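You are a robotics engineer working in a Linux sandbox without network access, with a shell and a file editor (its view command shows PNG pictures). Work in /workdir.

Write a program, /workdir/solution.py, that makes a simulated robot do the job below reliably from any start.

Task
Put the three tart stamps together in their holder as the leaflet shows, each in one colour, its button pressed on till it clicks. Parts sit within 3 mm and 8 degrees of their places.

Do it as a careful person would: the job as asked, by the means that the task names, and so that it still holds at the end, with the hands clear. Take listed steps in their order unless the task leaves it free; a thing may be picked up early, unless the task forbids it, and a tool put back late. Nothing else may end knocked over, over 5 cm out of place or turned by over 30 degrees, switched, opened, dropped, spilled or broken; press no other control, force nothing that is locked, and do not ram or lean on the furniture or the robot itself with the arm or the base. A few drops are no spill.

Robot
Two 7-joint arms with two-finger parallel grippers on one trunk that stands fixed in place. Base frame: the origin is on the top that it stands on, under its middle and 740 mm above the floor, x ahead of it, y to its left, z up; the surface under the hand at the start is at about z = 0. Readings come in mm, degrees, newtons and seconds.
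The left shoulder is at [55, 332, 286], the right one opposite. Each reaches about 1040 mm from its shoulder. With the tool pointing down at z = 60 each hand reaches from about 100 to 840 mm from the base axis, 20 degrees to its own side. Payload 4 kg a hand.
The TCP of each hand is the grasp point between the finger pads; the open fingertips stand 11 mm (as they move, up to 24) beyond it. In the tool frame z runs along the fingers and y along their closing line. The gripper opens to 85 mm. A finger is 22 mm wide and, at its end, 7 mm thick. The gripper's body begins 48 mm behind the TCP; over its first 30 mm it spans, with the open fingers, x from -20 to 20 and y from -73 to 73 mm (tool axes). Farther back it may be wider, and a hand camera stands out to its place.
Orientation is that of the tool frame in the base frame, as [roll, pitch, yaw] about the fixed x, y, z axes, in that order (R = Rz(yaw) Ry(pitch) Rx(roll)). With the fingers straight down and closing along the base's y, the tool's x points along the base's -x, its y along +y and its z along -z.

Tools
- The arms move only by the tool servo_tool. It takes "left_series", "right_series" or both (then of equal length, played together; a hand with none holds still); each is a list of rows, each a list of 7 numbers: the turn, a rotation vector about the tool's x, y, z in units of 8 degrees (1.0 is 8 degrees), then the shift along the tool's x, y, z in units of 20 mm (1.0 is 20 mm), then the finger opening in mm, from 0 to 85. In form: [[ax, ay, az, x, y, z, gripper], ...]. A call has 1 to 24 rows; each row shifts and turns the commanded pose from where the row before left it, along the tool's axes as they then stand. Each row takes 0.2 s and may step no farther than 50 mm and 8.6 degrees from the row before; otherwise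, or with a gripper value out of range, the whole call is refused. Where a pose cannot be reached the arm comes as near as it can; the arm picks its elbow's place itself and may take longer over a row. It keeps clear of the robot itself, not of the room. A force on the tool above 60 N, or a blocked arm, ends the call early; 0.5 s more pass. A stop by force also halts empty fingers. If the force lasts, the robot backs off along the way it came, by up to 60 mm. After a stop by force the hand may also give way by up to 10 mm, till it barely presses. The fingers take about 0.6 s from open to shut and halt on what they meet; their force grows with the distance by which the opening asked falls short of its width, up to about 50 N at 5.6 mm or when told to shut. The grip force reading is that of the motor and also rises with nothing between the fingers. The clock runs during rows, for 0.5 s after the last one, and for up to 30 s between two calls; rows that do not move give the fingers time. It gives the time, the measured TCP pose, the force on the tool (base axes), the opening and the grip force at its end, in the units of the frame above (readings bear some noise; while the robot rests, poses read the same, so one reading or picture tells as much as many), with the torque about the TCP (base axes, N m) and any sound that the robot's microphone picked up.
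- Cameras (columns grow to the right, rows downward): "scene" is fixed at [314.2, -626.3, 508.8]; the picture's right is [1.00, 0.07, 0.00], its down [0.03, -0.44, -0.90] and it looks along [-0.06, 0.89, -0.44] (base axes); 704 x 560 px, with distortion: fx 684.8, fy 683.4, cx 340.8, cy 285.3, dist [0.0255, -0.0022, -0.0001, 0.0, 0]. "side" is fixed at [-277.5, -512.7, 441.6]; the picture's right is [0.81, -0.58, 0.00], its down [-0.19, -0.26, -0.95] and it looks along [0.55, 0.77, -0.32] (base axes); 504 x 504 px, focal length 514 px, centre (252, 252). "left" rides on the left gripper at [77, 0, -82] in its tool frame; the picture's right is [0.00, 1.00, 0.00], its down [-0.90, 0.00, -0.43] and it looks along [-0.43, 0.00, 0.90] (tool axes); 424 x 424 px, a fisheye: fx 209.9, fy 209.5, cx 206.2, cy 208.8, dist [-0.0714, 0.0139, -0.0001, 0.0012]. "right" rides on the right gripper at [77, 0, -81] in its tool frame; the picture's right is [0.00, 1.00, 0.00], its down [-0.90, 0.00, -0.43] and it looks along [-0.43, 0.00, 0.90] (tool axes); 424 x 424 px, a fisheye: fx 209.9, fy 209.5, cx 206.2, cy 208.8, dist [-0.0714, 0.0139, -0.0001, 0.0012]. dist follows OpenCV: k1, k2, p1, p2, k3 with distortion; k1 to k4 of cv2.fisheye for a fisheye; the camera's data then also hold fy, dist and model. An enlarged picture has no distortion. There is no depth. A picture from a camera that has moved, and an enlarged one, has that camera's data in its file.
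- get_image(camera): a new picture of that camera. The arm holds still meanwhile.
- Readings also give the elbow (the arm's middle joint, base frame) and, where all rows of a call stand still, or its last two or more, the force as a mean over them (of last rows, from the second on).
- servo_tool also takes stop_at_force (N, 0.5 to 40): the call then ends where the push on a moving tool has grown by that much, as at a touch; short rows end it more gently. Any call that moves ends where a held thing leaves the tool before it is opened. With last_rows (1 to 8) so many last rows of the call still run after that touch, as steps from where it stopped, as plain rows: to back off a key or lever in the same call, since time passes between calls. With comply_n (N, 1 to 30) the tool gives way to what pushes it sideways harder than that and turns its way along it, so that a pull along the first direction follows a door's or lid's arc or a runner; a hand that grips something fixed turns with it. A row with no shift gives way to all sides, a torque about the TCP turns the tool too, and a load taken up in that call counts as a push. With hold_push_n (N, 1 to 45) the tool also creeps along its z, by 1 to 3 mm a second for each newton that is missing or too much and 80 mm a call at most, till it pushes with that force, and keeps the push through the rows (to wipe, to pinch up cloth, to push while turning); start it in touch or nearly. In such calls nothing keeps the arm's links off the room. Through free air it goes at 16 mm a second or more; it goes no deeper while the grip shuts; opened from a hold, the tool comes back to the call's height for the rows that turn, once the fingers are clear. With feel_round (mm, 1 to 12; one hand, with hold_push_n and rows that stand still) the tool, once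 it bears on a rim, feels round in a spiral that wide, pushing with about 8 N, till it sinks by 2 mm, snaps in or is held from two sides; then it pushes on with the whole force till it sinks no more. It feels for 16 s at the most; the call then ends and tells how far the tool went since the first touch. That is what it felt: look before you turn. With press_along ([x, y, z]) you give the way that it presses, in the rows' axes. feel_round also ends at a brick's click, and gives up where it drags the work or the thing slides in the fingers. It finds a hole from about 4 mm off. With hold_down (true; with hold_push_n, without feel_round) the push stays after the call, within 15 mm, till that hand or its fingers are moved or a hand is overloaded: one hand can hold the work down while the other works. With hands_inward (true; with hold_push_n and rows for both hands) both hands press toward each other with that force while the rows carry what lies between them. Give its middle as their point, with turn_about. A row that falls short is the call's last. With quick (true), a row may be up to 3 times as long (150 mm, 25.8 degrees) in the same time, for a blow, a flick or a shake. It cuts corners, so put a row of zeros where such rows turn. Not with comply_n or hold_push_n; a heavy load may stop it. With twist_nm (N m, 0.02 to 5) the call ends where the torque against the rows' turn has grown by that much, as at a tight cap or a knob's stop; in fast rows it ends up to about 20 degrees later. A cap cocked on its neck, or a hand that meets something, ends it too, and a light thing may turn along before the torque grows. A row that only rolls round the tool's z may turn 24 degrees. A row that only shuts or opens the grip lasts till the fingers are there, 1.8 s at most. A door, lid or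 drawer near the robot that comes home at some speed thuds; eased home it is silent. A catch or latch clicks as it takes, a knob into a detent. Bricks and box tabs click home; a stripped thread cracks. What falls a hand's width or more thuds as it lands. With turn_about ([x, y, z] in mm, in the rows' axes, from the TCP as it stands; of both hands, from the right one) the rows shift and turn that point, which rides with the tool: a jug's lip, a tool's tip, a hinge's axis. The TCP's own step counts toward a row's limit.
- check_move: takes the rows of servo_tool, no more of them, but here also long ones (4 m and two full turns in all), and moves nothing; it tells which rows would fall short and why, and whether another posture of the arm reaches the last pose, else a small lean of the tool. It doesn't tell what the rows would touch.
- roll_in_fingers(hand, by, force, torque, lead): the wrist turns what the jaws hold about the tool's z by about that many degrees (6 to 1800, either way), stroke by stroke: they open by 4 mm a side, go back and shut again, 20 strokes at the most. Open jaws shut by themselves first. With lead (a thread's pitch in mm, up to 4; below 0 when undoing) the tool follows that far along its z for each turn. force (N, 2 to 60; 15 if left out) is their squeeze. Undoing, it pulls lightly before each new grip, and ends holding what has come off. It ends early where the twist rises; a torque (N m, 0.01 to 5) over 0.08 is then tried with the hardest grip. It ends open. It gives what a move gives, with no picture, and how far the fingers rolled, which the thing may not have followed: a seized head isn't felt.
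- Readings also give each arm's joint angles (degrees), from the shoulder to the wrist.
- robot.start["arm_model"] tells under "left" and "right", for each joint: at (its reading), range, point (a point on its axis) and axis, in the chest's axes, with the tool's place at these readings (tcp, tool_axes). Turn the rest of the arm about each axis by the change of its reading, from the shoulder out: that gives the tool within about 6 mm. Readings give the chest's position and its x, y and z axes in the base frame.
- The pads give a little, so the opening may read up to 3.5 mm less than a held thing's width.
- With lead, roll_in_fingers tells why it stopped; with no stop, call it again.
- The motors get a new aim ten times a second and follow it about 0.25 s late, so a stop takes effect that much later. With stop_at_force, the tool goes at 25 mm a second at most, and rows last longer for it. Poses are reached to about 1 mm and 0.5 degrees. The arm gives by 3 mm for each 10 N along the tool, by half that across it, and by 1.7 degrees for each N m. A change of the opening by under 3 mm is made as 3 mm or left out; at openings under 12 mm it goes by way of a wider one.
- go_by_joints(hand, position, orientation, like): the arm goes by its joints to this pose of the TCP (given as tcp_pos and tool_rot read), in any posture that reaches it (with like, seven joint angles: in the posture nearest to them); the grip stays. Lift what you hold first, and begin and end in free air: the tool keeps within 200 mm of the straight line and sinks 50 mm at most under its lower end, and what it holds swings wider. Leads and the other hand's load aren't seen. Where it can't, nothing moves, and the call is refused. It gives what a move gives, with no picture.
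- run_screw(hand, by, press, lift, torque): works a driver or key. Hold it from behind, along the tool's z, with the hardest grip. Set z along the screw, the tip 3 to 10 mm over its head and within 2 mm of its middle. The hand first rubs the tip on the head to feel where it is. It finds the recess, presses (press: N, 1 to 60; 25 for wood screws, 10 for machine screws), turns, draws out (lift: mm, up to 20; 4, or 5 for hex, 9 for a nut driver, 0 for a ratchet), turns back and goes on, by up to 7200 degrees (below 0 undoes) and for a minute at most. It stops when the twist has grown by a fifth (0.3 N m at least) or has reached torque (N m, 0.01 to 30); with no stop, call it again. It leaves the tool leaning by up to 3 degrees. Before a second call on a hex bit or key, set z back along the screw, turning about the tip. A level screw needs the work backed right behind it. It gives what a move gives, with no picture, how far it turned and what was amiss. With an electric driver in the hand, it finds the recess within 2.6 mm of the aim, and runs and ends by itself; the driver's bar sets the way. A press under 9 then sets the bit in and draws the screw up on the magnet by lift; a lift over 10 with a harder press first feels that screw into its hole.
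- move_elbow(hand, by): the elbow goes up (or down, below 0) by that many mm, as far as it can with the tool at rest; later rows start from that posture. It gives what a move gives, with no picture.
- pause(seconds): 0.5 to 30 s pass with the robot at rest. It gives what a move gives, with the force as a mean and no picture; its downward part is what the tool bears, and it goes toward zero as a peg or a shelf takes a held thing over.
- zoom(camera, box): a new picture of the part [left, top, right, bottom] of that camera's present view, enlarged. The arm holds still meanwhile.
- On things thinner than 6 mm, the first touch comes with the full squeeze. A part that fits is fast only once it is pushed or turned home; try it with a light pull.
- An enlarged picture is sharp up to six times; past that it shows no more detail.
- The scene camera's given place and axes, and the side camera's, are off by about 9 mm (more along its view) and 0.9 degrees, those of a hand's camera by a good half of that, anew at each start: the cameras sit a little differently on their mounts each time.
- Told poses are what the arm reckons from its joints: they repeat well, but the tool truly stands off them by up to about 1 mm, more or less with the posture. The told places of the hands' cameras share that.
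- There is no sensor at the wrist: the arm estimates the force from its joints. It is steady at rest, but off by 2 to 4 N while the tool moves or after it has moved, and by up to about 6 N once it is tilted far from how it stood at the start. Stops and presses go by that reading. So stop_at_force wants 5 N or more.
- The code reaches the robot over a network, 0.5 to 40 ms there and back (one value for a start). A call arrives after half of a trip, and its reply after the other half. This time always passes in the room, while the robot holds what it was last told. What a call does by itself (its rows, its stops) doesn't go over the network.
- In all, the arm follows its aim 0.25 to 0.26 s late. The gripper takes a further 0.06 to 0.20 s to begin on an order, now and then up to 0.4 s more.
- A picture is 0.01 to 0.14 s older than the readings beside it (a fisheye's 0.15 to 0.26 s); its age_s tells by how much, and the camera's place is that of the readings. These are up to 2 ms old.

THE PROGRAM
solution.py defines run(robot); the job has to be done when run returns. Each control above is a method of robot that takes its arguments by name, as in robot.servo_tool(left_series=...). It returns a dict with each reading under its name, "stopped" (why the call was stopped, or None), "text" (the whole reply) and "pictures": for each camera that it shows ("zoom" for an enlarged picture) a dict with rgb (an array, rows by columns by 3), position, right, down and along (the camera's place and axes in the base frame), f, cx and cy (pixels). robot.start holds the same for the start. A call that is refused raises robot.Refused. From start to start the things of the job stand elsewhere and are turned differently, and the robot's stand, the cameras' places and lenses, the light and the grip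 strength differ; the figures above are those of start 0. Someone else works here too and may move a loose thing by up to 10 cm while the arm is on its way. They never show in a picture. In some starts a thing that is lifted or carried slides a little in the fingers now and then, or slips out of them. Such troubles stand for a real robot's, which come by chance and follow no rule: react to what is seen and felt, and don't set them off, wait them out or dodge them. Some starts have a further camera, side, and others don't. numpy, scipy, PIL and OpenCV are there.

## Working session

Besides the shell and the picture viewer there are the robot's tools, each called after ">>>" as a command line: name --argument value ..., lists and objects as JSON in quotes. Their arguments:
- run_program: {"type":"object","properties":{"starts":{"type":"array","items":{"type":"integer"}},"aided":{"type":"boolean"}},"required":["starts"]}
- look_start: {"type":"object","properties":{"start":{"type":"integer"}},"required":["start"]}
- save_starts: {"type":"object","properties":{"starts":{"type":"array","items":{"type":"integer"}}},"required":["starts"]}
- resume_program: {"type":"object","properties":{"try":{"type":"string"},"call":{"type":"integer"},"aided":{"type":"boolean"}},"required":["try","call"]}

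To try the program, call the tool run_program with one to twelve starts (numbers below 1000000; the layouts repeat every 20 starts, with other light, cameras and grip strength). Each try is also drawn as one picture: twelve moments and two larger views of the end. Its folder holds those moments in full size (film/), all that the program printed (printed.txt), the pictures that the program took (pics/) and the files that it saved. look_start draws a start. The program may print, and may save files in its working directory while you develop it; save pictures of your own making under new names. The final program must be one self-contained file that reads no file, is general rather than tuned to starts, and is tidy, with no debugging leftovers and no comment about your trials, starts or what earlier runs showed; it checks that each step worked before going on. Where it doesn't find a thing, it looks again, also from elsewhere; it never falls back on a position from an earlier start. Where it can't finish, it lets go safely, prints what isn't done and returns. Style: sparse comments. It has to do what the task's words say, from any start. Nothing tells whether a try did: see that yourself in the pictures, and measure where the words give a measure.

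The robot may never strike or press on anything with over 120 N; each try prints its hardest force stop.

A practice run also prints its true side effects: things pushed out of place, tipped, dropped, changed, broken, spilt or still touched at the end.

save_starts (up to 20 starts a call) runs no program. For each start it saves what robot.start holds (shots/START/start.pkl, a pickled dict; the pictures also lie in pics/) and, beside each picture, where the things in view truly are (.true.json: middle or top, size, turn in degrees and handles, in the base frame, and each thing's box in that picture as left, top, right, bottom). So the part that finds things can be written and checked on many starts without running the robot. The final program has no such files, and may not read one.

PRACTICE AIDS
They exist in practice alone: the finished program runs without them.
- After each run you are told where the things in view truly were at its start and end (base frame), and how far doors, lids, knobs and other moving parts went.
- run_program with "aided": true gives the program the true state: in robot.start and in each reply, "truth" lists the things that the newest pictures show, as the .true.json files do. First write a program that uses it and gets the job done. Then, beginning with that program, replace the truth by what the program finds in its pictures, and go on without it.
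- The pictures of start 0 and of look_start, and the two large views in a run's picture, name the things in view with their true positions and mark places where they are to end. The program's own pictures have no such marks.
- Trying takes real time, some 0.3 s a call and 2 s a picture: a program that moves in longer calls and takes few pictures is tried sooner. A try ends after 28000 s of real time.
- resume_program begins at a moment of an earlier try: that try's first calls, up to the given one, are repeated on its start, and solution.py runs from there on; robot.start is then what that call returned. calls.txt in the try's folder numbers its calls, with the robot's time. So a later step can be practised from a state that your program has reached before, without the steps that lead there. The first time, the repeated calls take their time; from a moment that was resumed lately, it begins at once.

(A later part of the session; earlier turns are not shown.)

View /workdir/tmp/b.png

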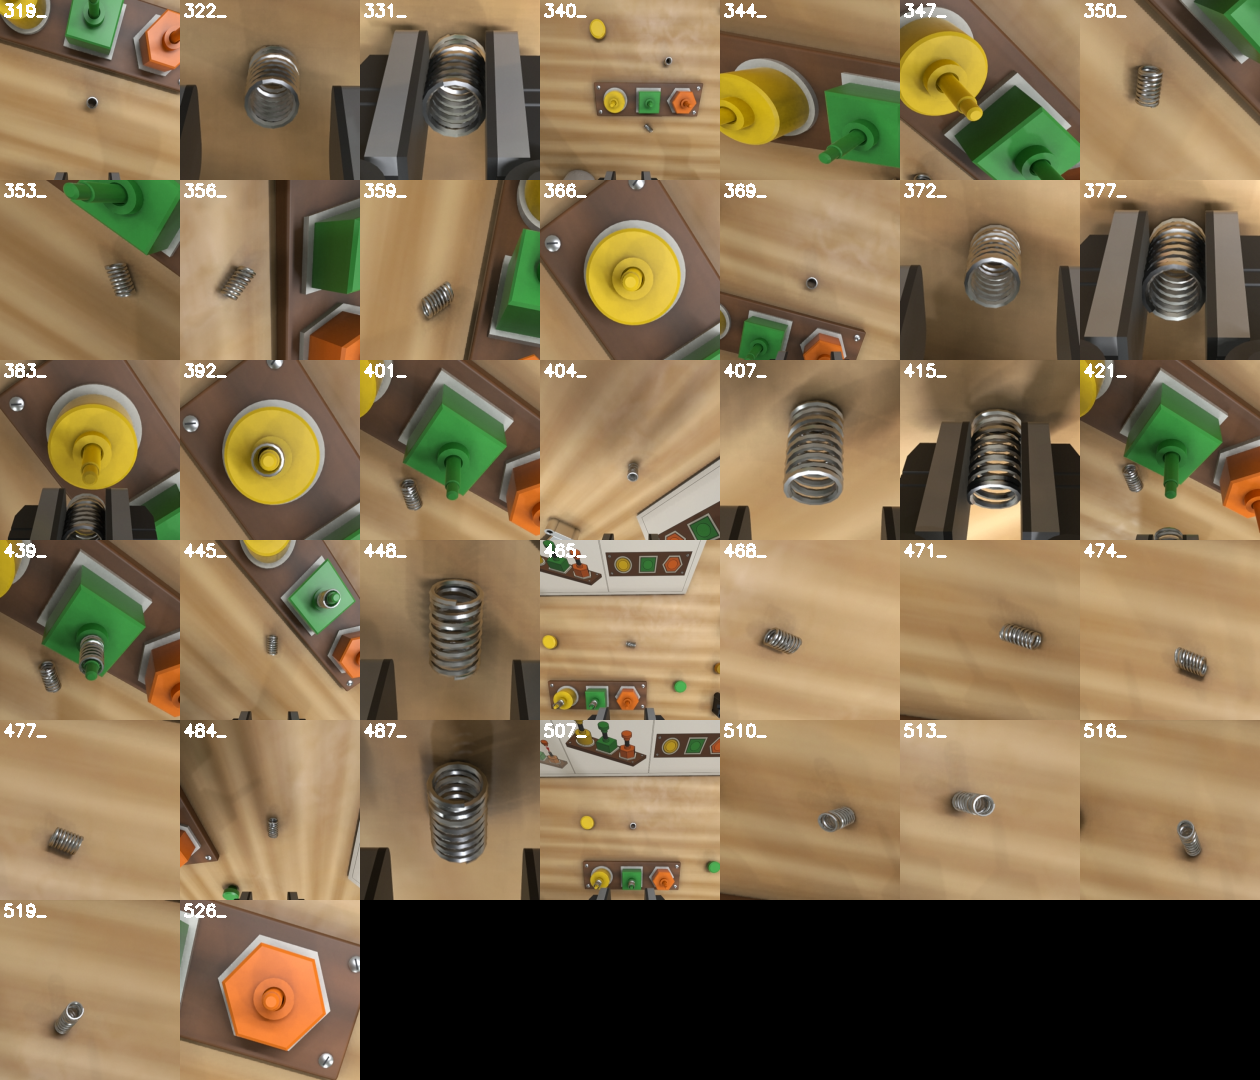

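View /workdir/tmp/a.png

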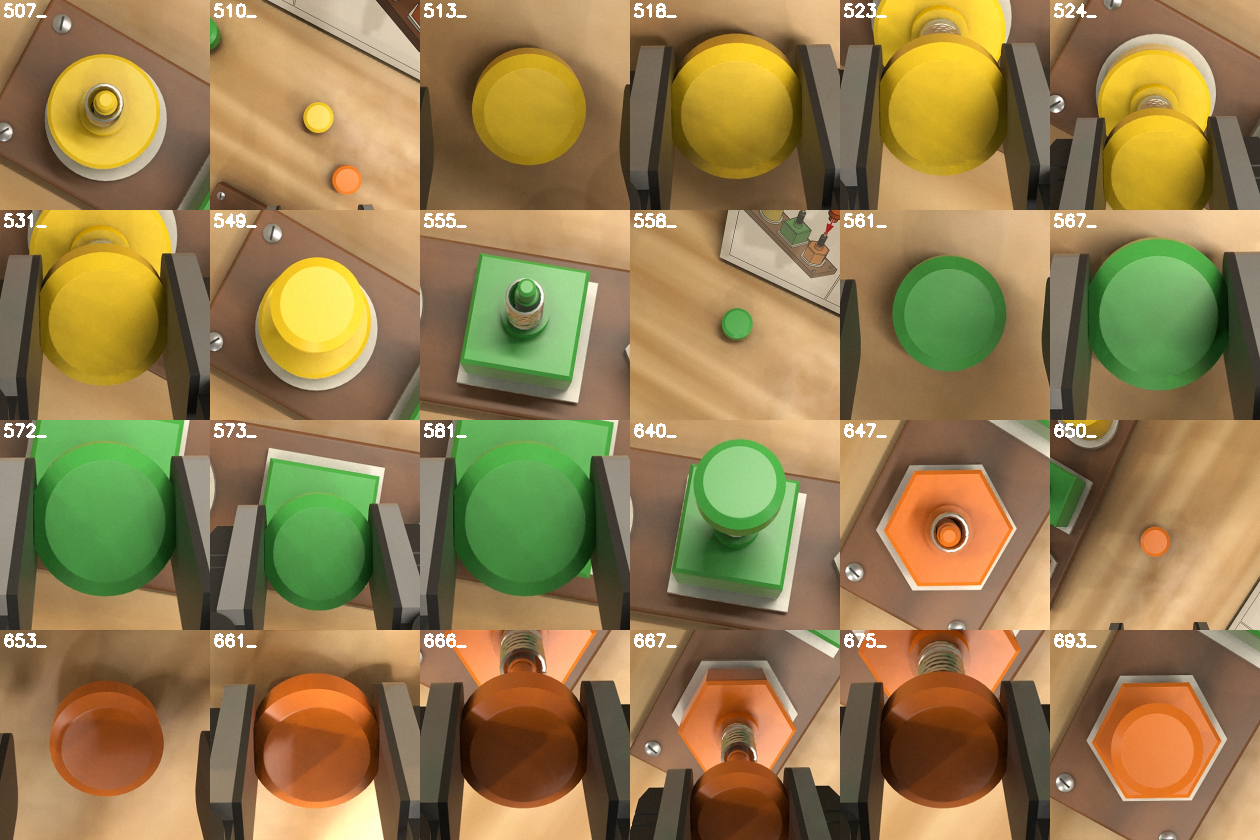

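```bash
cd /workdir && md5sum solution.py runs/027_start100/solution.py runs/028_start918237/solution.py && grep -n -E "open\(|pickle|truth|json|sleep|imwrite|print\(" solution.py; echo '--- comments'; grep -n "#" solution.py; echo '--- docstrings' $(grep -c '^ *"""' solution.py) of $(wc -l < solution.py); echo '--- printed'; cat runs/02[78]_*/printed.txt | sed -E 's/(yellow|green|orange) (plunger|shell|button)/PART/' | sort | uniq -c
```

```text
59f865e5007e879baf33189a345fb913  solution.py
59f865e5007e879baf33189a345fb913  runs/027_start100/solution.py
59f865e5007e879baf33189a345fb913  runs/028_start918237/solution.py
1636:                print(f'Trouble: {trouble}')
1652:            print(f'Stopped: {trouble}')
1654:    print(f'Not done: {left}' if left else 'All three stamps are put together.')
--- comments
12:# Lengths are in mm, angles in degrees, poses are 4 x 4 matrices.
17:# Bodies are convex and stacked: (has the stamp's shape, profile of (half width, height)).
885:# Camera stations (x, y, heading) from which the table is looked over.
890:# Height over its seat at which a part is still free, and the most at which it counts as in.
893:# The score from which a part counts as seen on its seat; a button shows faintly against its shell.
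895:# Offsets that are tried one after another where a part catches.
1029:    # What is where
1103:    # Looking for a part that is not where it was
1218:    # Moving about
1278:    # Planning
1362:    # Taking
1422:            return False  # its coils look too much alike; it is seated by touch
1457:    # Placing
1571:    # The job
1585:                # A knock can leave a plunger on its frame's rim, which only touch tells; so it is fitted anew.
--- docstrings 77 of 1654
--- printed
     24 All three stamps are put together.
      5 Trouble: the PART is not where it was
      2 Trouble: the part slipped from the fingers
      2 Trouble: there is no free way for the hand
```

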